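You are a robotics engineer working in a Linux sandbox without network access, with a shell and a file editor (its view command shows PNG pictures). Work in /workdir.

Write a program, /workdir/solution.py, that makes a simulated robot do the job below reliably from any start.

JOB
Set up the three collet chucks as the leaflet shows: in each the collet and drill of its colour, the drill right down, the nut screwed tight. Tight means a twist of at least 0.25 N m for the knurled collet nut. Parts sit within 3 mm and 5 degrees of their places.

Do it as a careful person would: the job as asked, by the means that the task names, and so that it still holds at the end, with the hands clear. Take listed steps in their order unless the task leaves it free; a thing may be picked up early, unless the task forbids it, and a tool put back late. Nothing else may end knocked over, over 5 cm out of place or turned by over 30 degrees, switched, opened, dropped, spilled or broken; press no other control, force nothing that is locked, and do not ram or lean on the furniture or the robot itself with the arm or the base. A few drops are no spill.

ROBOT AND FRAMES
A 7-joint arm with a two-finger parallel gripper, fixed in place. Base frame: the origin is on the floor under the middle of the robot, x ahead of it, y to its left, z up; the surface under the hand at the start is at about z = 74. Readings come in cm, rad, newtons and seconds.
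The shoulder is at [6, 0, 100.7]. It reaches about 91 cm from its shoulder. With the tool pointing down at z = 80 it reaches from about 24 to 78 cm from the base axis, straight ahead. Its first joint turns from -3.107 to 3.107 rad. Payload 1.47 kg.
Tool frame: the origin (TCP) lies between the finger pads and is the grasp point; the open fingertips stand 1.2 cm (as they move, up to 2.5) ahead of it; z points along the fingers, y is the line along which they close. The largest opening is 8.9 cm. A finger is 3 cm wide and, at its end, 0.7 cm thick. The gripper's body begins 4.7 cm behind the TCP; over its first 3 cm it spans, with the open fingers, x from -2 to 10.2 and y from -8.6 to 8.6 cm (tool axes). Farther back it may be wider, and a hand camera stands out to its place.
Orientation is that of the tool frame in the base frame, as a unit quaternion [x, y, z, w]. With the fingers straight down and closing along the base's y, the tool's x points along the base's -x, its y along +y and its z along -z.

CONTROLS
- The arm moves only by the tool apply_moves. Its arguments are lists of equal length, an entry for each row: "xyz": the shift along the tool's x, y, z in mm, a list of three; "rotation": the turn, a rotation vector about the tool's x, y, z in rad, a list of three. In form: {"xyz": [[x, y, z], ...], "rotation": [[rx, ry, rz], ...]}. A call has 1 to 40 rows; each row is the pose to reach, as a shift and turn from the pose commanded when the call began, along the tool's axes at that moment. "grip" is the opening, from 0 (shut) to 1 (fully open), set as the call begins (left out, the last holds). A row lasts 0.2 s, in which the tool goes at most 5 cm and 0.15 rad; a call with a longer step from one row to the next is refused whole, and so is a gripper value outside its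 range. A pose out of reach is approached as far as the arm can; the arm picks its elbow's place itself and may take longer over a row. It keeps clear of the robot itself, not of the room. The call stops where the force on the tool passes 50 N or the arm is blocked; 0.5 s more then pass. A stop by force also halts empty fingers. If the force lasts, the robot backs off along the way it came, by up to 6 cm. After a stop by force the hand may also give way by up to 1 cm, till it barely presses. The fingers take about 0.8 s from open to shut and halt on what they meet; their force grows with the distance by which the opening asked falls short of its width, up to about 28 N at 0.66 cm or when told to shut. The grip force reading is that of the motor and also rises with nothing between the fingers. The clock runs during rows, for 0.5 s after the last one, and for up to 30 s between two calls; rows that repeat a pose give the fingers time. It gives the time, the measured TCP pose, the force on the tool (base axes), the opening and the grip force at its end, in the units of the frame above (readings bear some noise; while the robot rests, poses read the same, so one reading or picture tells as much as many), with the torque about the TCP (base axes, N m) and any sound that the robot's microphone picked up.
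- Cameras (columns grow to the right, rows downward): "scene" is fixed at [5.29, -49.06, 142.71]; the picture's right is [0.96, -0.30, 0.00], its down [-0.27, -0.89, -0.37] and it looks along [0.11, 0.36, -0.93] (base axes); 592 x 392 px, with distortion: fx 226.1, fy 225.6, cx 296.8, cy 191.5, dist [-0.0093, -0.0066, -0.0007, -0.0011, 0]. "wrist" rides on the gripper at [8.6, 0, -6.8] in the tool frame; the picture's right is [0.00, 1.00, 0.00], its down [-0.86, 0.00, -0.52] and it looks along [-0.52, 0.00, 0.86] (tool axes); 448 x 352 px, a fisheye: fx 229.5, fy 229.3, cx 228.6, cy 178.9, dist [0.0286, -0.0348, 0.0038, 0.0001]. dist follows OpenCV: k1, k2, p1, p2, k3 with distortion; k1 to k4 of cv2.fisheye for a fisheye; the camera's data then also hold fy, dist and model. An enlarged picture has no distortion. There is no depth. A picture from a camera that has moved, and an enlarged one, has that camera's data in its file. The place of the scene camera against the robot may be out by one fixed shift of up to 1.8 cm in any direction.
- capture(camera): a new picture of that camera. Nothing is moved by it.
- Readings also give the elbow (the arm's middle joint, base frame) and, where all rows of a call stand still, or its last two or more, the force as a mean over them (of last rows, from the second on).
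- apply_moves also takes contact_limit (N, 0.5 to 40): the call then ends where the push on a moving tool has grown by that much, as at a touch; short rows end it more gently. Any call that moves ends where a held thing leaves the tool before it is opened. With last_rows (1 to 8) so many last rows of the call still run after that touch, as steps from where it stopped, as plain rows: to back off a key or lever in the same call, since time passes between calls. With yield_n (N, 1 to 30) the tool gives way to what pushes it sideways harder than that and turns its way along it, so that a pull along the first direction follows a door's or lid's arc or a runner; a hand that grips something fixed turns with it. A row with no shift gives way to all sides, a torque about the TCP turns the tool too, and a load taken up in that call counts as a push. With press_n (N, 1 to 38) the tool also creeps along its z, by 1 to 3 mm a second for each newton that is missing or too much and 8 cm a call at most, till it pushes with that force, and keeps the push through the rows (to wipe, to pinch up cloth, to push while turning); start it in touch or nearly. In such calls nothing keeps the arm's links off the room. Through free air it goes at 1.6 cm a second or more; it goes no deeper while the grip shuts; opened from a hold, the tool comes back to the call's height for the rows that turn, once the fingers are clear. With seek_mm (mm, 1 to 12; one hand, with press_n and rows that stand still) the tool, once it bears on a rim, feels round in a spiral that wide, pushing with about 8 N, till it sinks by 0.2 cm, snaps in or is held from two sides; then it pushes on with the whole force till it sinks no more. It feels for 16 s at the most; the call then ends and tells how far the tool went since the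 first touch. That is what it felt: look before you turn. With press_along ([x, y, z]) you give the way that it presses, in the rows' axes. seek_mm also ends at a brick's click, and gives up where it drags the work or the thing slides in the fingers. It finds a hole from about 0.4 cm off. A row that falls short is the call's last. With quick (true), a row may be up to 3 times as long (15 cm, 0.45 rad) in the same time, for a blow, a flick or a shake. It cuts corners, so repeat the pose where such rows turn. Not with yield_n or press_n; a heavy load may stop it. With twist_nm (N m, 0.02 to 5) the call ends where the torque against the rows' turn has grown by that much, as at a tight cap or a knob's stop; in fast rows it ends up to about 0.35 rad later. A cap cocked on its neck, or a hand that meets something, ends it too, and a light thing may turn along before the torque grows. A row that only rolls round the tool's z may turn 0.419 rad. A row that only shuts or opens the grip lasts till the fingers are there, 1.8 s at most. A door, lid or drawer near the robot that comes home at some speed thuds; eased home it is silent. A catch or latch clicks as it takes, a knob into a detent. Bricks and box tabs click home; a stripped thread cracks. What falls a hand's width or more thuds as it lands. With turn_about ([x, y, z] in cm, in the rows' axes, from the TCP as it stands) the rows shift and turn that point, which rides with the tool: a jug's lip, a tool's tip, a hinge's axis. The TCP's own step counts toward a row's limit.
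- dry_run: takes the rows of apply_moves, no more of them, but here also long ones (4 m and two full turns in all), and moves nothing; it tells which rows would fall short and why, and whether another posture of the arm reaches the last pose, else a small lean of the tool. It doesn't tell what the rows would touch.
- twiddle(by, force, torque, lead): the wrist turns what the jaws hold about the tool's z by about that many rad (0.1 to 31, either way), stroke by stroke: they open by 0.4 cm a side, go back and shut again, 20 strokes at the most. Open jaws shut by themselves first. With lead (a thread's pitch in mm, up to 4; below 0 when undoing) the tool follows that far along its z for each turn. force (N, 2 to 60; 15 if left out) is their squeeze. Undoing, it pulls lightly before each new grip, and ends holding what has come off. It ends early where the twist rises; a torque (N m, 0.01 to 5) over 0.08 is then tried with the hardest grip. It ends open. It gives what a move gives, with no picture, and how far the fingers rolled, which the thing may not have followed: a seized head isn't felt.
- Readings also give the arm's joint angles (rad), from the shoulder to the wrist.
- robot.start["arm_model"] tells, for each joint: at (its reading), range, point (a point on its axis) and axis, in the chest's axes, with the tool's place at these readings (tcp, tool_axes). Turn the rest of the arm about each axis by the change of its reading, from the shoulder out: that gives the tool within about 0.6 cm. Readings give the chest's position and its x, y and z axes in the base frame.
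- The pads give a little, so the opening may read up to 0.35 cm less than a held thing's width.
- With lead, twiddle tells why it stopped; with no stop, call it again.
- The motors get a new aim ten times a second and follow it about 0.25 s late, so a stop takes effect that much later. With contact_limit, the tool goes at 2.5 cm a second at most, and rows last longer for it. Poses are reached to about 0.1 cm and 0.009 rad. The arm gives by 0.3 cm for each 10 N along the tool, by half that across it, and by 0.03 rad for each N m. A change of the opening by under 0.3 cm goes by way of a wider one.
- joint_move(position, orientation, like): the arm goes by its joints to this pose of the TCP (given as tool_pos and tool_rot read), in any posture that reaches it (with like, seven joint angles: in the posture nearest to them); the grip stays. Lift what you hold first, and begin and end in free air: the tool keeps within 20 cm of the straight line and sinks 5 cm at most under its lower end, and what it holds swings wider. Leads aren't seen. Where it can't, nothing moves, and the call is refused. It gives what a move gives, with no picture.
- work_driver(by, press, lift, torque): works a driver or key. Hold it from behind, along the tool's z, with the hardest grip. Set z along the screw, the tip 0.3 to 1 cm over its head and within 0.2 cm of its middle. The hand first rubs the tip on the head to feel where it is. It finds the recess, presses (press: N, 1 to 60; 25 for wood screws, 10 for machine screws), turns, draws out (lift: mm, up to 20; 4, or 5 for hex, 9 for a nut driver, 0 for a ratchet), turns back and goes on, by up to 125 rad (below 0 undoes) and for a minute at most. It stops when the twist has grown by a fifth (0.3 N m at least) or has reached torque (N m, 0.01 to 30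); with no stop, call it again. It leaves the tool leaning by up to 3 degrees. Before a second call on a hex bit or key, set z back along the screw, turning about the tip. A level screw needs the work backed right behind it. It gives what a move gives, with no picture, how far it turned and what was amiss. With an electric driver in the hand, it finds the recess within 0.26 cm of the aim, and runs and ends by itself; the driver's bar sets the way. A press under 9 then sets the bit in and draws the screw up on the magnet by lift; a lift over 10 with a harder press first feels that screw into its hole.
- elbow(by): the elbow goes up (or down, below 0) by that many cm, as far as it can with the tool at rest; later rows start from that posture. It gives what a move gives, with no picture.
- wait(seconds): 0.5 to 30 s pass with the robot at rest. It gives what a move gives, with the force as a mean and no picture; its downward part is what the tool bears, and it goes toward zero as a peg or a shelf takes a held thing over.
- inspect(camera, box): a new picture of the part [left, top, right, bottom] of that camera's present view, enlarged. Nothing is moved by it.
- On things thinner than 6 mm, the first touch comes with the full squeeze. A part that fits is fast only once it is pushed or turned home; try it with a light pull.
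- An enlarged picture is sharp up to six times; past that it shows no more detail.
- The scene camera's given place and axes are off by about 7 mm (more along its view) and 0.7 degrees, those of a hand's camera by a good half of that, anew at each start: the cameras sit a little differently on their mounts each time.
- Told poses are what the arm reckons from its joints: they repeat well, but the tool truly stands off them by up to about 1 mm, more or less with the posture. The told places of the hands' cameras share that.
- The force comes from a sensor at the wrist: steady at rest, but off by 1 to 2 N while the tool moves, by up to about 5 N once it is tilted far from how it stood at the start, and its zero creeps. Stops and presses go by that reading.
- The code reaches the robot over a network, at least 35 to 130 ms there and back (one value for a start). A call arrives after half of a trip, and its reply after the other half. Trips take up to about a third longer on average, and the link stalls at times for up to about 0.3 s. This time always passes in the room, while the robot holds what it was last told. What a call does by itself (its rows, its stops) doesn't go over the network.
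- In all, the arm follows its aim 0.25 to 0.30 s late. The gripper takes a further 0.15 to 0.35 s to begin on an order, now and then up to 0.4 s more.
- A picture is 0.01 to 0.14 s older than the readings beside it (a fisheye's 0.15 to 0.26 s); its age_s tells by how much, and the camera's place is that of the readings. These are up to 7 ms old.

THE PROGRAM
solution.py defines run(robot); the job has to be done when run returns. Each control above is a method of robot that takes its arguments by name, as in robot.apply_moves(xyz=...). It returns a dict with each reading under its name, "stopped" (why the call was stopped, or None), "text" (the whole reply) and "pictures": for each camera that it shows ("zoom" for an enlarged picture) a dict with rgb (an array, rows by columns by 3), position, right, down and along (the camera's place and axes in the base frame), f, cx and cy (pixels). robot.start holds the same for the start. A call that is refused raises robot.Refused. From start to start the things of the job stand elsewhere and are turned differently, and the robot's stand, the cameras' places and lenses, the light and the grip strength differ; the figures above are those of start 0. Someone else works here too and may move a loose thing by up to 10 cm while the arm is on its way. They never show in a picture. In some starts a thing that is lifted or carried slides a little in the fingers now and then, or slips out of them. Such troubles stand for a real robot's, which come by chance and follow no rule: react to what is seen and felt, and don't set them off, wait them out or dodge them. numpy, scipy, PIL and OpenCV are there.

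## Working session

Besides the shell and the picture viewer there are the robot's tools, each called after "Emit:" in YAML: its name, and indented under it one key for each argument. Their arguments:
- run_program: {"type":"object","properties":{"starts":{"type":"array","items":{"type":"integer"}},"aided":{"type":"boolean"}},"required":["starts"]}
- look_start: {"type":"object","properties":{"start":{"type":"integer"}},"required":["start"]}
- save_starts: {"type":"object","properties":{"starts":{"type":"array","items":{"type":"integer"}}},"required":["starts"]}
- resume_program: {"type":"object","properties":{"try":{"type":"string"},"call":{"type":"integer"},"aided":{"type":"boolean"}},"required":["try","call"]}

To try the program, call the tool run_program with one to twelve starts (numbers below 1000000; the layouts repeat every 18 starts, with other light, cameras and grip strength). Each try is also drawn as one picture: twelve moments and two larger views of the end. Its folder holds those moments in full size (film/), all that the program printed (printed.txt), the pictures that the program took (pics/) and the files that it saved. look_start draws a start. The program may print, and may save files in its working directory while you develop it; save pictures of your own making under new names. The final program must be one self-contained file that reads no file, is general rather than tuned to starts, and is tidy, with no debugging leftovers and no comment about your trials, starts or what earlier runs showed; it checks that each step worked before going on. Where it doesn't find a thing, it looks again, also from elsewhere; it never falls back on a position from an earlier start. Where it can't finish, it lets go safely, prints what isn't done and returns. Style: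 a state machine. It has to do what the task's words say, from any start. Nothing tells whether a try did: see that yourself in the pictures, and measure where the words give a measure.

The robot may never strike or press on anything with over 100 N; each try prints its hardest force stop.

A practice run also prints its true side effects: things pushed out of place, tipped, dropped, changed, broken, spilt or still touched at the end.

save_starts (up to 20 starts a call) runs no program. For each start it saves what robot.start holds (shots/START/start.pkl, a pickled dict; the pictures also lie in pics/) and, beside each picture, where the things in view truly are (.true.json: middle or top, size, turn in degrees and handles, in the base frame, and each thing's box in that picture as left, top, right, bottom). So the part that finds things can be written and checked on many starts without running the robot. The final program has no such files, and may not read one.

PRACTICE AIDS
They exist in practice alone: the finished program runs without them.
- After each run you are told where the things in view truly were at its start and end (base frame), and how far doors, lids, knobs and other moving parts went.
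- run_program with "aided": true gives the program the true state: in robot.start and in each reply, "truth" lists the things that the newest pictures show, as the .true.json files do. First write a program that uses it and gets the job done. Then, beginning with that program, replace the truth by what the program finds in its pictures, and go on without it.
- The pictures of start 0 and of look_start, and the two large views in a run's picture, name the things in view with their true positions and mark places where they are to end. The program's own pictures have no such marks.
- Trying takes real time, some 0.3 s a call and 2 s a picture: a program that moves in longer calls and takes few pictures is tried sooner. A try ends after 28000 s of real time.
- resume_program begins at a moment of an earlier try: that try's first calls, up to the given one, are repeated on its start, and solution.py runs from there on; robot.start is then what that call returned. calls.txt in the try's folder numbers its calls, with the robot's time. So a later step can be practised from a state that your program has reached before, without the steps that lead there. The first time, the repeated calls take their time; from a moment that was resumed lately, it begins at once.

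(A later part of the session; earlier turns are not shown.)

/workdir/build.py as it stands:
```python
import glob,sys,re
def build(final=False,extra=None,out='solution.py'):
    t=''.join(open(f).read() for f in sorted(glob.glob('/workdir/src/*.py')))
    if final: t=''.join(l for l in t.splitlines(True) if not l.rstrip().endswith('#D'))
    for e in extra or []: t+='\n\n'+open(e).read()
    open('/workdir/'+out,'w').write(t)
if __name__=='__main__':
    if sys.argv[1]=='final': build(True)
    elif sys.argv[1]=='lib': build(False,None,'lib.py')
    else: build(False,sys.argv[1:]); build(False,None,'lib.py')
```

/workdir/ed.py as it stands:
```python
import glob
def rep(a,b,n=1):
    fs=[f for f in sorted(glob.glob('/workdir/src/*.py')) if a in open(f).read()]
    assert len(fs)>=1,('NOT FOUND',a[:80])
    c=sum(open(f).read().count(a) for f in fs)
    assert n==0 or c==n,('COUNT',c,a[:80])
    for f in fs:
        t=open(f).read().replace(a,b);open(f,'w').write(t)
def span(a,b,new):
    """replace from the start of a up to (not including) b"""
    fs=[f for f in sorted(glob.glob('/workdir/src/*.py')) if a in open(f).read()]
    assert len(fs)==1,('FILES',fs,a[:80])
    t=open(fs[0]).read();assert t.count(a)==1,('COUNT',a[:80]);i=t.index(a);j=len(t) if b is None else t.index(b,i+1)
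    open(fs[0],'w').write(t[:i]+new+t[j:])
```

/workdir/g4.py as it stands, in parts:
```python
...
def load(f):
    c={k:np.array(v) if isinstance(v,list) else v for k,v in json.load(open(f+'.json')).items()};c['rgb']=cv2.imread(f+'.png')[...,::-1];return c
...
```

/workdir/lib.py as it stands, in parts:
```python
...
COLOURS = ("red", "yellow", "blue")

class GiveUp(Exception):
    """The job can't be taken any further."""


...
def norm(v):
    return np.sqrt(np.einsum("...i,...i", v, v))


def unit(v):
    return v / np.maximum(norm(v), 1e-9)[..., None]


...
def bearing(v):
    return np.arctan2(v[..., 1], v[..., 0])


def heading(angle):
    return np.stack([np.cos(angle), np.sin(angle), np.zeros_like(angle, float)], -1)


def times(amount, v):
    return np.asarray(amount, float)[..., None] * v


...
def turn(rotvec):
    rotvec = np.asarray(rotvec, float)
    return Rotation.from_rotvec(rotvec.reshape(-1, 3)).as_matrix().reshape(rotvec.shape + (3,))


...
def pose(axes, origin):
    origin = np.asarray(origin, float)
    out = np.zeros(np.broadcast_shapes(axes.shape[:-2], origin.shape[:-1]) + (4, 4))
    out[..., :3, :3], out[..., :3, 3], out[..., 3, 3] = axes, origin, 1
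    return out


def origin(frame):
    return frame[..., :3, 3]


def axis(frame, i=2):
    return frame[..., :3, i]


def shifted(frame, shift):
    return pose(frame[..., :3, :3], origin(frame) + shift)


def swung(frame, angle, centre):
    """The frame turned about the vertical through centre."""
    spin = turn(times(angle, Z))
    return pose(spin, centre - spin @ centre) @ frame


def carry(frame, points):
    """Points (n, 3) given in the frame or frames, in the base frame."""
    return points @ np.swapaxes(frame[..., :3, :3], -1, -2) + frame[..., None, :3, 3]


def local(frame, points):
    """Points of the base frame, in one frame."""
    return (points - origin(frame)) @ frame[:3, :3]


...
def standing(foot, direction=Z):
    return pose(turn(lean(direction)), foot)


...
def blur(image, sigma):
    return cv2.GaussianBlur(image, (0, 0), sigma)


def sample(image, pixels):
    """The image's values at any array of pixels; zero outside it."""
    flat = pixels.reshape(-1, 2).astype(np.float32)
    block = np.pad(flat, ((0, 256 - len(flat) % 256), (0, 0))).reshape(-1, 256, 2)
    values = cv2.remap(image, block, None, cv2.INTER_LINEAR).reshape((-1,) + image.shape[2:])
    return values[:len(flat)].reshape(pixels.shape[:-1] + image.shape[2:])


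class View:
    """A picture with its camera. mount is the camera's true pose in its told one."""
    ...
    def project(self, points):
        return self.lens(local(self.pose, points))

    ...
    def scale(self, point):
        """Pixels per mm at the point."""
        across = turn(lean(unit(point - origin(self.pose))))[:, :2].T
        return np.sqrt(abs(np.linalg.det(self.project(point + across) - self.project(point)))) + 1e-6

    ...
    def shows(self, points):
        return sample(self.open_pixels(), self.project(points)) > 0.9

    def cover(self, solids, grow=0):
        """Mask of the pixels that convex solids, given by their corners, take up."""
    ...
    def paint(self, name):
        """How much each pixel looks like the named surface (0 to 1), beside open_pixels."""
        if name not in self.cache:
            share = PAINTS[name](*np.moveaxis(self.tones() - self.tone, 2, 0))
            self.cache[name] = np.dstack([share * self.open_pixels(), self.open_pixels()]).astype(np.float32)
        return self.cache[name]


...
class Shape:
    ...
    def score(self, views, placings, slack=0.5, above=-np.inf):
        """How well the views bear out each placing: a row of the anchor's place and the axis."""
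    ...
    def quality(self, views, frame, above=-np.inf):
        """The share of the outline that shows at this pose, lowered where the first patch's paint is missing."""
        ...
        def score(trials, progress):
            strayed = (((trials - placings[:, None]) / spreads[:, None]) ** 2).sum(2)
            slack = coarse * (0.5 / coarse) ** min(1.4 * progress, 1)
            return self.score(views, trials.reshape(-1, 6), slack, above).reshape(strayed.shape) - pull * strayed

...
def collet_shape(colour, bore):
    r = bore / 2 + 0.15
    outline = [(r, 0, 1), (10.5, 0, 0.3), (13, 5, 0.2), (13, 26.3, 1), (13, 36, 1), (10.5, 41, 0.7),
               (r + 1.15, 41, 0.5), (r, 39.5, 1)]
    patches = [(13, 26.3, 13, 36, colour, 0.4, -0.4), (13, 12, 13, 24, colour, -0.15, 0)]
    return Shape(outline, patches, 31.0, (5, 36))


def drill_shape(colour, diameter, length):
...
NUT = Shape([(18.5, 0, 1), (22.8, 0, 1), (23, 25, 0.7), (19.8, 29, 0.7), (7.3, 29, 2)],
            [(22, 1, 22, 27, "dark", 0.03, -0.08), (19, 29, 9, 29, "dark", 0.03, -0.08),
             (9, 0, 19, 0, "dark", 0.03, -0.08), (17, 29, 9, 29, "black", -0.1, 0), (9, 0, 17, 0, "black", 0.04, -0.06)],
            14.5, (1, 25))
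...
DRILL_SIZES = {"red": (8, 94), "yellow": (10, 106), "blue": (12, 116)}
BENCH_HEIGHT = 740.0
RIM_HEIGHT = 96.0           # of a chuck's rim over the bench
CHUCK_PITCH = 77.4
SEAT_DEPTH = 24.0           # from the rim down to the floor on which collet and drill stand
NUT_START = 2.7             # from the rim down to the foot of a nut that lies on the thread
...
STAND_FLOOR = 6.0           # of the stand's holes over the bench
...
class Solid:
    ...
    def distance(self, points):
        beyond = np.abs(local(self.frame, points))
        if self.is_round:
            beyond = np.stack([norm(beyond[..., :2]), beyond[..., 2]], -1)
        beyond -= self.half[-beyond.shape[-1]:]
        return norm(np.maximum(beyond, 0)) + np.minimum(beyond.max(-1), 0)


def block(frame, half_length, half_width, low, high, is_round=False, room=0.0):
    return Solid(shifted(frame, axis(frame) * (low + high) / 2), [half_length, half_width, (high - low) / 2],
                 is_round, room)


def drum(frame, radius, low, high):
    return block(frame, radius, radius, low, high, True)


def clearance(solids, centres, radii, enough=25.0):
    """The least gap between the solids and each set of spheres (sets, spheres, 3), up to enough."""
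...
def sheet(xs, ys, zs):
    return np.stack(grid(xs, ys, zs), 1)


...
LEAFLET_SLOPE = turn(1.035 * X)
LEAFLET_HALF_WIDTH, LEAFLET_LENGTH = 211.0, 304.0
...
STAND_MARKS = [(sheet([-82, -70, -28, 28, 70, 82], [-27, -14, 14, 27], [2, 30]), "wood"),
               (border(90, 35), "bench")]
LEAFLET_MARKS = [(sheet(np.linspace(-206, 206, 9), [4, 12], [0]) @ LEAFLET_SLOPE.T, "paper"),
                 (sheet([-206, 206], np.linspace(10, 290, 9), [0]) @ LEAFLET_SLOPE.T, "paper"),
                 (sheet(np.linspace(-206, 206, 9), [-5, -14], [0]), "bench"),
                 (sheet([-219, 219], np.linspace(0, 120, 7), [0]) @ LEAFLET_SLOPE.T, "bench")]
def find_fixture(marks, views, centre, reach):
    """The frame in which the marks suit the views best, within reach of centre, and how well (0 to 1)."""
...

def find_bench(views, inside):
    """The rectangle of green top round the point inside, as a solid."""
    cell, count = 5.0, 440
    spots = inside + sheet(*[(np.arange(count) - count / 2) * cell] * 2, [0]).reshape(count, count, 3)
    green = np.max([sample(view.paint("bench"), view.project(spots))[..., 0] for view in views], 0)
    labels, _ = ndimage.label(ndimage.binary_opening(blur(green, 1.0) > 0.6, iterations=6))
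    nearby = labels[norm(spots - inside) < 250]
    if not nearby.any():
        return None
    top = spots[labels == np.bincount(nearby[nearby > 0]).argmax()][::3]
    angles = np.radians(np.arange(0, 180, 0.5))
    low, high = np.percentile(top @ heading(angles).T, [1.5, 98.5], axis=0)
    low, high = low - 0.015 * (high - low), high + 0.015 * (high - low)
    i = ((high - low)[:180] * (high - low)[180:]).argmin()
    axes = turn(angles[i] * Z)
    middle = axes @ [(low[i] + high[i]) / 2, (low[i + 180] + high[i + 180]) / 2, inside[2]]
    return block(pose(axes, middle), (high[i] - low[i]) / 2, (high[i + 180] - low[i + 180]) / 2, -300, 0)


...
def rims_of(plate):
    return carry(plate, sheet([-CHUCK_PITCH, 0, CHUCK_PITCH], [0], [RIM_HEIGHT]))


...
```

```bash
cd /workdir && python3 - <<'EOF'
from ed import *
rep("CHUCK_PITCH = 77.4","CHUCK_PITCH = 77.5")
EOF
cat >> src/45_find.py <<'EOF'
def fluted_end_up(shape, views, frame):
    """The drill's frame, turned end for end if the rougher side of its band lies toward the foot."""
    roughness = np.zeros(2)
    for view in views:
        across = unit(np.cross(axis(frame), origin(frame) - origin(view.pose))) * shape.radius
        spots = (origin(frame) + times(shape.anchor + np.outer([-1, 1], np.arange(9, 38, 1.5)), axis(frame))[:, None]
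                 + times([[-0.6], [-0.3], [0], [0.3], [0.6]], across))
        if view.shows(spots).all():
            levels = sample(blur(np.log(view.rgb.mean(2) + 15), 0.8), view.project(spots))
            roughness += np.abs(np.diff(levels)).mean((1, 2))
    placing = shape.placing(frame)
    return shape.frame(placing * [1, 1, 1, -1, -1, -1]) if roughness[0] > 1.25 * roughness[1] else frame


class Part:
    def __init__(self, kind, colour, shape):
        self.kind, self.colour, self.shape = kind, colour, shape
        self.frame = None       # None while its place is unknown
        self.chuck = None       # the chuck in which it sits

    def __str__(self):
        return f"{self.colour} {self.kind}" if self.colour else self.kind

    def solid(self):
        return drum(self.frame, self.shape.radius, 0, self.shape.height)

    def middle(self):
        return origin(self.frame) + axis(self.frame) * self.shape.height / 2


class Chuck:
    def __init__(self, colour, rim):
        self.colour, self.rim = colour, rim
        self.parts = {}
        self.tight = False

    def seat(self, kind):
        """Where the foot of such a part comes to rest."""
        return self.rim - Z * (NUT_START if kind == "nut" else SEAT_DEPTH)

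    def mouth(self):
        """The highest point of the chuck and of what is in it."""
        return self.rim + Z * max([0] + [part.shape.height - SEAT_DEPTH for part in self.parts.values()])


class Cell:
    """What is known of the bench and the things on it."""

    GOOD_FIT = 0.5

    def __init__(self, plate, shoulder):
        self.shoulder = shoulder
        self.plate = plate if axis(plate, 1) @ (origin(plate) - shoulder) > 0 else swung(plate, np.pi, origin(plate))
        self.bench = self.stand = self.leaflet = None
        self.chucks = []
        self.parts = [Part("collet", c, collet_shape(c, DRILL_SIZES[c][0])) for c in COLOURS]
        self.parts += [Part("drill", c, drill_shape(c, *DRILL_SIZES[c])) for c in COLOURS]
        self.parts += [Part("nut", None, NUT) for _ in COLOURS]

    @property
    def level(self):
        return self.plate[2, 3]

    def spot(self, along, back, height):
        return carry(self.plate, np.array([[along, back, height]]))[0]

    def loose(self):
        return [part for part in self.parts if part.chuck is None]

    def plate_solids(self):
        solids = [block(self.plate, 146, 46, 0, 9), block(self.plate, 140, 36, 9, 14), block(self.plate, 118, 41, 0, 46)]
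        for rim in rims_of(self.plate):
            solids += [drum(standing(rim), 31.5, -52, -33), drum(standing(rim), 17.8, -34, 0)]
        return solids

    def stand_solids(self):
        return [] if self.stand is None else [block(self.stand, 86, 31, 0, 33, room=1)]

    def leaflet_solids(self):
        if self.leaflet is None:
            return []
        face = self.leaflet @ pose(LEAFLET_SLOPE, LEAFLET_SLOPE @ Y * LEAFLET_LENGTH / 2)
        return [block(face, LEAFLET_HALF_WIDTH, LEAFLET_LENGTH / 2, -8, 0, room=7)]

    def walls(self):
        """A wall is taken to stand behind the bench and at each of its ends."""
        frame, (length, width, _) = self.bench.frame, self.bench.half
        sides = (axis(frame, 0), length), (-axis(frame, 0), length), (axis(frame, 1), width)
        return [block(pose(turn(bearing(outward) * Z), origin(frame) + outward * (half + 200)), 200, 1500, 0, 1500,
                      room=5) for outward, half in sides]

    def solids(self, without=None):
        parts = [part.solid() for part in self.parts if part.frame is not None and part is not without]
        return [self.bench, *self.walls(), *self.plate_solids(), *self.stand_solids(), *self.leaflet_solids(), *parts]

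    def map_furniture(self, views):
        """Finds the bench's edges, the leaflet and the drill stand. True if all are known."""
        if self.bench is None:
            self.bench = find_bench(views, self.plate)
        leaflet, fit = find_fixture(LEAFLET_MARKS, views, origin(self.plate), 550)
        self.leaflet = leaflet if fit > 0.55 else self.leaflet
        stand, fit = find_fixture(STAND_MARKS, views, origin(self.plate), 600)
        self.stand = stand if fit > 0.5 else self.stand
        return all(thing is not None for thing in (self.bench, self.leaflet, self.stand))

    def read_labels(self, views):
        """Gives each chuck the colour of the label below it. True if there is one of each."""
        labels = carry(self.plate, sheet(np.arange(-26, 27, 4), [-40], [17, 24, 31])) + (
            rims_of(self.plate) - rims_of(self.plate)[1])[:, None]
        shares = [sum(sample(view.paint(colour), view.project(labels))[..., 0].mean(1) for view in views)
                  for colour in COLOURS]
        self.chucks = [Chuck(COLOURS[i], rim) for i, rim in zip(np.argmax(shares, 0), rims_of(self.plate))]
        return len({chuck.colour for chuck in self.chucks}) == len(COLOURS)

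    def in_sight(self, eyes, target, without=None):
        """Whether nothing known stands between each of the eyes and the target."""
        line = target + times(np.arange(8, 250, 6), unit(np.atleast_2d(eyes) - target)[:, None])
        return clearance(self.solids(without)[4:], line, 0.0, 5.0) > -1

    def views_of(self, part, point, views):
        """The nearest few of the views that show the point."""
        views = sorted((view for view in views if view.shows(point)), key=lambda view: -view.scale(point))
        plain = [view for view in views if self.in_sight(origin(view.pose), point, part)[0]]
        return (plain or views)[:3]

    def fit_part(self, part, views, point):
        """The pose of the part that suits the views best with its anchor near the point, and its quality.

        Poses in which it rests on the bench or in the stand are preferred to ones in which it leans on something."""
        shape = part.shape
        views = self.views_of(part, point, views)
        if not views:
            return None, 0.0
        floor = self.level + (STAND_FLOOR if part.kind == "drill" else 0)
        level = heading(np.linspace(0, 2 * np.pi, 36, endpoint=False))
        sway = 0.02 if part.kind == "drill" else 0
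        families = [([Z], [floor + shape.anchor], [2, 2, 0, sway, sway, 0]),
                    ([-Z], [floor + shape.height - shape.anchor], [2, 2, 0, sway, sway, 0]),
                    (level, [self.level + shape.radius], [2, 2, 0, 0.08, 0.08, 0]),
                    (unit(np.vstack([level[::2] + rise * Z for rise in (-3, -1, -0.35, 0, 0.35, 1, 3)])),
                     point[2] + np.array([-4, 4]), [3, 3, 3, 0.13, 0.13, 0.13])]
        starts, spreads = [], []
        for axes, heights, spread in families:
            steps = np.linspace(-1, 1, 5 if len(axes) == 1 else 2) * (1 + shape.radius / (3 if len(axes) == 1 else 8))
            places = sheet(point[0] + steps, point[1] + steps, heights)
            placings = np.hstack([np.repeat(places, len(axes), 0), np.tile(axes, (len(places), 1))])
            if abs(heights[0] - point[2]) < 30:
                best = placings[np.argsort(-shape.score(views, placings, 2.5))[:1 if len(axes) == 1 else 2]]
                if len(axes) > 1:
                    best = np.vstack([best, best[:1] * [1, 1, 1, -1, -1, -1]])
                starts += list(best)
                spreads += [spread] * len(best)
        frames, scores = shape.fit(views, np.array(starts), np.array(spreads, float), rounds=11)
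        frame = frames[(scores - 0.12 * np.abs(scores) * (np.array(spreads)[:, 2] > 0)).argmax()]
        if part.kind == "drill" and abs(frame[2, 2]) < 0.8:
            frame = fluted_end_up(shape, views, frame)
        return frame, shape.quality(views, frame, self.hidden_height(part, frame))

    def hidden_height(self, part, frame):
        """Up to which of its own heights the part is inside the stand or a chuck."""
        foot = origin(frame)
        if frame[2, 2] > 0.95 and part.kind != "nut":
            for chuck in self.chucks:
                if norm((chuck.rim - foot)[:2]) < 6:
                    return chuck.rim[2] - foot[2] + (COLLET_HEIGHT - SEAT_DEPTH) * (part.kind == "drill")
            if any(stand.distance(foot) < 0 for stand in self.stand_solids()):
                return self.level + 32 - foot[2]
        return -np.inf

    def follow_part(self, part, views, spread=1.5):
        """Refines the pose of a part that is expected where it was. Gives the pose and its quality."""
        sway = 0.015 if part.kind == "drill" or abs(part.frame[2, 2]) < 0.999 else 0
        above = self.hidden_height(part, part.frame)
        frames, _ = part.shape.fit(views, part.shape.placing(part.frame), [spread, spread, 0.3, sway, sway, sway / 4],
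                                   above, pull=1.0)
        return frames[0], part.shape.quality(views, frames[0], above)

    def candidates(self, part, views, space):
        """Places, likeliest first, at which the views agree on paint of the part that nothing known explains."""
        known = [other.solid() for other in self.parts if other.frame is not None] + self.leaflet_solids()
        known += [drum(standing(chuck.rim), 19, -13, 0) for chuck in self.chucks]
        known += (self.plate_solids() + self.stand_solids() if part.kind == "nut"
                  else [block(shifted(self.plate, -40 * axis(self.plate, 1)), 112, 2, 11, 38)])
        points, pixels = space
        votes = 0
        for view, where in zip(views, pixels):
            unexplained = ~view.cover([solid.corners for solid in known], 1)
            votes = votes + sample(view.paint(part.colour or "dark") * unexplained[..., None], where)
        share = votes[..., 0] / (votes[..., 1] + 0.7)
        share = ndimage.gaussian_filter(share, np.array([0.14, 0.14, 0.04]) * part.shape.radius)
        for _ in range(5):
            peak = np.unravel_index(share.argmax(), share.shape)
            if share[peak] < 0.03:
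                return
            yield points[peak]
            share[norm((points - points[peak]) * [1, 1, 0.5]) < 12 + part.shape.radius] = 0

    def find_parts(self, views):
        """Brings the poses of all loose parts up to date; those that can't be found are left without one."""
        for part in self.loose():
            if part.frame is not None:
                near = self.views_of(part, part.shape.placing(part.frame)[:3], views)
                if near and self.follow_part(part, near)[1] < self.GOOD_FIT:
                    part.frame = None
        missing = [part for part in self.loose() if part.frame is None]
        if not missing:
            return
        spans = [np.arange(6 - half, half - 6, 3.0) for half in self.bench.half[:2]]
        heights = self.bench.half[2] + np.array([5, 13, 22, 31, 42, 54, 68, 84, 102, 122])
        points = carry(self.bench.frame, sheet(*spans, heights)).reshape(len(spans[0]), len(spans[1]), -1, 3)
        space = points, [view.project(points).astype(np.float32) for view in views]
        for part in missing:
            fits = [(None, self.GOOD_FIT)]
            for point in self.candidates(part, views, space):
                fits.append(self.fit_part(part, views, point))
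                dbg("  cand", str(part), point.round(), "q %.2f" % fits[-1][1], fits[-1][0] is not None and (origin(fits[-1][0]).round(), axis(fits[-1][0]).round(2)))  #D
                if fits[-1][1] > self.GOOD_FIT + 0.1:
                    break
            part.frame = max(fits, key=lambda fit: fit[1])[0]


EOF
python3 - <<'EOF'
from ed import *
span("def find_bench(views",None,'''def find_bench(views, plate):
    """The green top on which the plate is bolted square, as a solid."""
    steps = np.arange(-900, 900, 4.0)
    spots = sheet(steps, steps, [0]).reshape(len(steps), len(steps), 3)
    found = sum(sample(view.paint("bench"), view.project(carry(plate, spots))) for view in views)
    labels, _ = ndimage.label(ndimage.binary_opening(found[..., 0] > 0.7 * found[..., 1] + 0.1, iterations=5))
    nearby = labels[norm(spots) < 250]
    if not nearby.any():
        return None
    top = labels == np.bincount(nearby[nearby > 0]).argmax()
    (left, right), (front, back) = [steps[top.sum(i) > 0.15 * top.sum(i).max()][[0, -1]] for i in (1, 0)]
    middle = plate @ standing([(left + right) / 2, (front + back) / 2, 0])
    return block(middle, (right - left) / 2 + 2, (back - front) / 2 + 2, -300, 0)


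''')
rep("RIM_HEIGHT = 96.0 ","COLLET_HEIGHT = 41.0\nRIM_HEIGHT = 96.3 ")
rep('''class GiveUp(''','''DBG = [print]  #D
def dbg(*a): DBG[0](*a)  #D
class GiveUp(''')
EOF
python3 build.py lib; cat > t7.py <<'EOF'
from lib import *
import lib,pickle,time,sys
np.set_printoptions(suppress=True,precision=2,linewidth=200)
for n in (2,5,7,8,9,14):
    D=pickle.load(open(f'runs/015_start{n}/log.pkl','rb'));t=time.time()
    W=[View(l['pic'],D['M'],l['hand'],l['w']) for l in D['log'] if l['tag']=='wide']
    for w in W:w.tone=W[0].tone
    c=Cell(D['P'],np.array([60,0,1007.]));ok=c.map_furniture(W),c.read_labels(W);t1=time.time()
    TR={(x['name'],tuple(x['centre'])):x for k in D['truth'] for x in k}.values()
    st=[x for x in TR if x['name']=='drill stand'][0];lf=[x for x in TR if x['name']=='leaflet'][0]
    print(n,ok,[k.colour for k in c.chucks],c.bench.half,local(c.plate,origin(c.bench.frame)),'stand',local(c.stand,np.array(st['centre'])*10),round(np.degrees(bearing(axis(c.stand,0)))-st['yaw'],1),'leaf',local(c.leaflet,np.array(lf['centre'])*10),round(np.degrees(bearing(axis(c.leaflet,0)))-lf['yaw'],1))
    out=[];lib.DBG[0]=lambda *a:out.append(a);c.find_parts(W);s=''
    for p in c.parts:
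        if p.frame is None:s+=f' [{p}: NONE]';[print(*a) for a in out if a[1]==str(p)];continue
        e=min(norm(np.array(x['centre'])*10-p.middle()) for x in TR if x['name'].endswith(p.kind) and x['name'].startswith(p.colour or ''))
        s+=' [%s %.1f z%.2f q%.2f]'%(str(p)[0]+p.kind[0],e,p.frame[2,2],c.follow_part(p,c.views_of(p,p.shape.placing(p.frame)[:3],W))[1])
    print(s,len(out),'%.1f %.1f'%(t1-t,time.time()-t1))
EOF
python3 t7.py
```

```text
2 (True, True) ['red', 'yellow', 'blue'] [604. 422. 150.] [   6.   56. -150.] stand [ 4.67 -0.99 15.88] 0.2 leaf [ -1.1   92.6  132.88] 0.1
  cand red collet [ 390. -193.  762.] q 0.29 (array([ 393., -184.,  738.]), array([ 0.01, -0.09,  1.  ]))
  cand red collet [ 346. -238.  824.] q 0.00 (array([ 347., -253.,  842.]), array([-0.09,  0.55, -0.83]))
  cand red collet [ 405. -174.  745.] q 0.18 (array([ 394., -189.,  740.]), array([-0., -0.,  1.]))
  cand red collet [ 369. -214.  794.] q 0.00 (array([ 388., -228.,  810.]), array([-0.1 ,  0.33, -0.94]))
  cand red collet [ 321. -267.  862.] q 0.00 (array([ 333., -247.,  832.]), array([-0.27, -0.53,  0.81]))
  cand red drill [ 390. -201.  771.] q 0.23 (array([ 377., -181.,  722.]), array([ 0.27, -0.25,  0.93]))
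  cand red drill [ 395. -189.  753.] q 0.27 (array([ 377., -174.,  710.]), array([ 0.27, -0.25,  0.93]))
  cand red drill [ 346. -238.  824.] q 0.07 (array([ 343., -208.,  778.]), array([ 0.16, -0.44,  0.88]))
  cand red drill [ 325. -267.  862.] q 0.06 (array([ 318., -228.,  818.]), array([ 0.18, -0.6 ,  0.78]))
  cand red drill [ 333. -250.  842.] q 0.09 (array([ 328., -222.,  806.]), array([ 0.15, -0.6 ,  0.79]))
  cand blue drill [ 185. -789.  745.] q 0.00 (array([ 177., -801.,  699.]), array([-0.01,  0.42,  0.91]))
  cand blue drill [ 160. -760.  794.] q 0.00 (array([ 166., -766.,  746.]), array([-0.05,  0.03,  1.  ]))
 [red collet: NONE] [yc 1.5 z1.00 q0.69] [bc 2.5 z1.00 q0.60] [red drill: NONE] [yd 1.3 z1.00 q0.57] [blue drill: NONE] [nn 1.0 z1.00 q0.76] [nn 5.0 z1.00 q0.73] [nn 1.2 z1.00 q0.76] 26 1.6 14.8
5 (True, True) ['red', 'yellow', 'blue'] [602. 430. 150.] [   4.   64. -150.] stand [-10.21  -0.86  15.33] 180.3 leaf [ -0.28  92.79 132.33] 0.1
  cand red collet [ 423. -389.  763.] q 0.00 (array([ 423., -393.,  738.]), array([-0.01,  0.1 ,  1.  ]))
  cand red collet [ 448. -372.  746.] q 0.00 (array([ 447., -384.,  714.]), array([-0.14,  0.06,  0.99]))
  cand red collet [ 397. -406.  783.] q 0.00 (array([ 423., -391.,  741.]), array([-0., -0.,  1.]))
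  cand red collet [ 272. -467.  863.] q 0.11 (array([ 298., -451.,  873.]), array([-0.62, -0.54, -0.56]))
  cand red collet [ 291. -503.  863.] q 0.00 (array([ 323., -497.,  844.]), array([-0.86, -0.27,  0.44]))
  cand yellow collet [ 671. -273.  763.] q 0.38 (array([ 675., -272.,  739.]), array([-0.06, -0.02,  1.  ]))
  cand yellow collet [ 646. -281.  783.] q 0.30 (array([ 679., -270.,  758.]), array([-0.6 , -0.19,  0.78]))
  cand yellow collet [ 695. -267.  746.] q 0.35 (array([ 671., -273.,  741.]), array([-0., -0.,  1.]))
  cand yellow collet [  51. -628.  783.] q 0.00 (array([  66., -621.,  741.]), array([-0., -0.,  1.]))
  cand yellow collet [  36. -656.  746.] q 0.00 (array([  41., -649.,  782.]), array([-0.,  0., -1.]))
  cand blue collet [ 425. -315.  772.] q 0.36 (array([ 436., -306.,  741.]), array([-0., -0.,  1.]))
  cand blue collet [ 444. -300.  754.] q 0.36 (array([ 436., -306.,  741.]), array([-0., -0.,  1.]))
  cand blue collet [ 461. -279.  746.] q 0.04 (array([ 449., -290.,  702.]), array([-0.08, -0.08,  0.99]))
  cand blue collet [ 338. -351.  863.] q 0.00 (array([ 340., -360.,  881.]), array([ 0.01,  0.37, -0.93]))
  cand blue collet [ 402. -321.  795.] q 0.00 (array([ 429., -314.,  741.]), array([-0.,  0.,  1.]))
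  cand red drill [ 410. -398.  772.] q 0.00 (array([ 420., -405.,  715.]), array([-0.04,  0.19,  0.98]))
  cand red drill [ 425. -391.  763.] q 0.00 (array([ 432., -403.,  710.]), array([-0.11,  0.18,  0.98]))
  cand red drill [ 448. -372.  746.] q 0.00 (array([ 437., -379.,  700.]), array([-0.15,  0.08,  0.99]))
  cand red drill [ 395. -408.  783.] q 0.00 (array([ 384., -424.,  743.]), array([0.05, 0.25, 0.97]))
  cand red drill [ 291. -503.  863.] q 0.00 (array([ 315., -479.,  814.]), array([-0.52, -0.4 ,  0.75]))
  cand yellow drill [ 658. -277.  772.] q 0.36 (array([ 624., -288.,  811.]), array([ 0.65,  0.27, -0.71]))
  cand yellow drill [  51. -628.  783.] q 0.24 (array([  55., -626.,  747.]), array([-0.02, -0.01,  1.  ]))
  cand yellow drill [ 678. -271.  754.] q 0.22 (array([ 722., -260.,  731.]), array([-0.74, -0.19,  0.65]))
  cand yellow drill [ 644. -283.  783.] q 0.34 (array([ 619., -290.,  815.]), array([ 0.64,  0.27, -0.71]))
  cand yellow drill [  17. -730.  825.] q 0.17 (array([  34., -694.,  854.]), array([-0.29, -0.7 , -0.65]))
  cand blue drill [ 425. -315.  772.] q 0.23 (array([ 431., -306.,  717.]), array([ 0.06, -0.02,  1.  ]))
  cand blue drill [ 338. -351.  863.] q 0.04 (array([ 347., -329.,  816.]), array([-0.03, -0.38,  0.92]))
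  cand blue drill [ 440. -308.  754.] q 0.32 (array([ 434., -309.,  807.]), array([ 0.01,  0.06, -1.  ]))
  cand blue drill [ 355. -342.  843.] q 0.00 (array([ 304., -347.,  801.]), array([0.56, 0.21, 0.8 ]))
  cand blue drill [ 402. -321.  795.] q 0.04 (array([ 430., -307.,  735.]), array([-0.11, -0.1 ,  0.99]))
 [red collet: NONE] [yellow collet: NONE] [blue collet: NONE] [red drill: NONE] [yellow drill: NONE] [blue drill: NONE] [nn 2.6 z1.00 q0.68] [nn 5.1 z1.00 q0.66] [nn 1.5 z1.00 q0.66] 33 1.4 20.9
7 (True, True) ['red', 'yellow', 'blue'] [604. 432. 150.] [   6.   62. -150.] stand [ 9.76 -0.54 14.57] -0.1 leaf [ -0.12  94.11 131.57] 0.5
  cand red collet [516. 244. 763.] q 0.00 (array([514., 244., 738.]), array([0.08, 0.03, 1.  ]))
  cand red collet [515. 274. 746.] q 0.00 (array([523., 263., 768.]), array([ 0.04,  0.02, -1.  ]))
  cand red collet [516. 211. 783.] q 0.00 (array([535., 217., 812.]), array([ 0.04, -0.2 , -0.98]))
  cand red collet [522. 187. 795.] q 0.00 (array([532., 183., 741.]), array([-0.,  0.,  1.]))
  cand red collet [519. 163. 809.] q 0.00 (array([518., 177., 821.]), array([ 0.05, -0.39, -0.92]))
  cand yellow collet [ 589. -593.  863.] q 0.26 (array([ 551., -605.,  865.]), array([ 0.98,  0.2 , -0.01]))
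  cand yellow collet [ 583. -566.  863.] q 0.28 (array([ 546., -573.,  859.]), array([0.97, 0.17, 0.16]))
  cand yellow collet [ 577. -539.  863.] q 0.35 (array([ 605., -532.,  874.]), array([-0.97, -0.16, -0.17]))
  cand yellow collet [ 574. -512.  863.] q 0.35 (array([ 601., -516.,  881.]), array([-0.97, -0.15, -0.19]))
  cand yellow collet [ 487. -593.  843.] q 0.00 (array([ 491., -565.,  867.]), array([-0.1 , -0.94, -0.33]))
  cand blue collet [531. 178. 763.] q 0.00 (array([532., 183., 741.]), array([ 0., -0.,  1.]))
  cand blue collet [531. 205. 746.] q 0.00 (array([535., 208., 779.]), array([ 0.11, -0.19, -0.97]))
  cand blue collet [ 484. -578.  863.] q 0.00 (array([ 492., -550.,  872.]), array([-0.1 , -0.94, -0.33]))
  cand blue collet [531. 151. 783.] q 0.02 (array([535., 176., 741.]), array([ 0., -0.,  1.]))
  cand blue collet [540.  82. 825.] q 0.00 (array([541., 108., 856.]), array([ 0.18, -0.65, -0.74]))
  cand red drill [516. 229. 772.] q 0.00 (array([512., 229., 723.]), array([0.04, 0.18, 0.98]))
  cand red drill [519. 208. 783.] q 0.00 (array([528., 195., 735.]), array([-0.03,  0.27,  0.96]))
  cand red drill [515. 259. 754.] q 0.00 (array([518., 250., 810.]), array([-0.07, -0.03, -1.  ]))
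  cand red drill [519. 190. 795.] q 0.00 (array([531., 172., 746.]), array([-0.  ,  0.33,  0.94]))
  cand red drill [522. 244. 763.] q 0.00 (array([517., 249., 806.]), array([ 0.01, -0.14, -0.99]))
  cand yellow drill [ 589. -593.  863.] q 0.39 (array([ 627., -581.,  867.]), array([-0.97, -0.23,  0.04]))
  cand yellow drill [ 583. -575.  863.] q 0.42 (array([ 623., -568.,  862.]), array([-0.98, -0.21,  0.  ]))
  cand yellow drill [ 580. -557.  863.] q 0.43 (array([ 619., -547.,  876.]), array([-0.98, -0.18, -0.08]))
  cand yellow drill [ 577. -539.  863.] q 0.18 (array([ 533., -530.,  842.]), array([ 0.91, -0.  ,  0.41]))
  cand yellow drill [ 574. -521.  863.] q 0.19 (array([ 529., -512.,  849.]), array([0.92, 0.01, 0.4 ]))
  cand blue drill [528. 169. 772.] q 0.00 (array([532., 192., 812.]), array([ 0.03, -0.31, -0.95]))
  cand blue drill [531. 151. 783.] q 0.21 (array([523., 177., 717.]), array([0.17, 0.04, 0.98]))
  cand blue drill [531. 193. 754.] q 0.00 (array([531., 213., 797.]), array([-0.  , -0.26, -0.96]))
  cand blue drill [531. 133. 795.] q 0.00 (array([566., 122., 753.]), array([-0.11,  0.06,  0.99]))
  cand blue drill [ 484. -578.  863.] q 0.47 (array([ 494., -536.,  886.]), array([-0.12, -0.93, -0.36]))
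 [red collet: NONE] [yellow collet: NONE] [blue collet: NONE] [red drill: NONE] [yellow drill: NONE] [blue drill: NONE] [nn 5.0 z1.00 q0.67] [nn 2.0 z1.00 q0.65] [nn 2.5 z1.00 q0.61] 39 1.8 21.0
8 (True, True) ['red', 'yellow', 'blue'] [604. 422. 150.] [   6.   52. -150.] stand [ 0.85 -1.   14.93] 1.1 leaf [ -1.59  93.54 131.93] -0.6
  cand red collet [611. 228. 763.] q 0.27 (array([616., 233., 740.]), array([-0.06, -0.05,  1.  ]))
  cand red collet [620. 264. 746.] q 0.00 (array([626., 258., 713.]), array([-0.22, -0.24,  0.95]))
  cand red collet [605. 192. 783.] q 0.00 (array([607., 206., 828.]), array([ 0.24,  0.03, -0.97]))
  cand red collet [599. 168. 795.] q 0.00 (array([601., 182., 789.]), array([ 0.26, -0.07, -0.96]))
  cand red collet [591.  27. 863.] q 0.00 (array([607.,   9., 846.]), array([-0.3 ,  0.6 ,  0.74]))
  cand yellow collet [ 673. -299.  795.] q 0.13 (array([ 660., -292.,  823.]), array([ 0.53, -0.05, -0.85]))
  cand yellow collet [ 500. -588.  863.] q 0.43 (array([ 503., -616.,  852.]), array([-0.11,  0.95,  0.3 ]))
  cand yellow collet [ 506. -645.  843.] q 0.44 (array([ 510., -672.,  833.]), array([-0.11,  0.95,  0.3 ]))
  cand yellow collet [ 512. -693.  825.] q 0.44 (array([ 515., -726.,  815.]), array([-0.12,  0.95,  0.29]))
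  cand yellow collet [431. 162. 746.] q 0.00 (array([452., 150., 765.]), array([-0.3 ,  0.05, -0.95]))
  cand red drill [611. 216. 772.] q 0.27 (array([622., 224., 724.]), array([-0.2 , -0.04,  0.98]))
  cand red drill [608. 234. 763.] q 0.00 (array([604., 227., 815.]), array([ 0.25,  0.14, -0.96]))
  cand red drill [617. 264. 746.] q 0.00 (array([633., 268., 694.]), array([-0.23, -0.18,  0.96]))
  cand red drill [605. 192. 783.] q 0.00 (array([618., 204., 730.]), array([-0.23, -0.01,  0.97]))
  cand red drill [602. 168. 795.] q 0.00 (array([620., 176., 734.]), array([-0.25,  0.08,  0.97]))
 [red collet: NONE] [yellow collet: NONE] [bc 708.7 z0.23 q0.53] [red drill: NONE] [yd 1.1 z1.00 q0.56] [bd 366.3 z0.32 q0.73] [nn 2.3 z1.00 q0.70] [nn 1.7 z1.00 q0.71] [nn 1.6 z1.00 q0.74] 32 1.4 17.2Traceback (most recent call last):
  File "/workdir/t7.py", line 11, in <module>
    print(n,ok,[k.colour for k in c.chucks],c.bench.half,local(c.plate,origin(c.bench.frame)),'stand',local(c.stand,np.array(st['centre'])*10),round(np.degrees(bearing(axis(c.stand,0)))-st['yaw'],1),'leaf',local(c.leaflet,np.array(lf['centre'])*10),round(np.degrees(bearing(axis(c.leaflet,0)))-lf['yaw'],1))
                                                                                                                                                                                                              ~~~~~^^^^^^^^^^^^^^^^^^^^^^^^^^^^^^^^^^^^^
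  File "/workdir/lib.py", line 94, in local
    return (points - origin(frame)) @ frame[:3, :3]
                     ~~~~~~^^^^^^^
  File "/workdir/lib.py", line 70, in origin
    return frame[..., :3, 3]
           ~~~~~^^^^^^^^^^^^
TypeError: 'NoneType' object is not subscriptable
```

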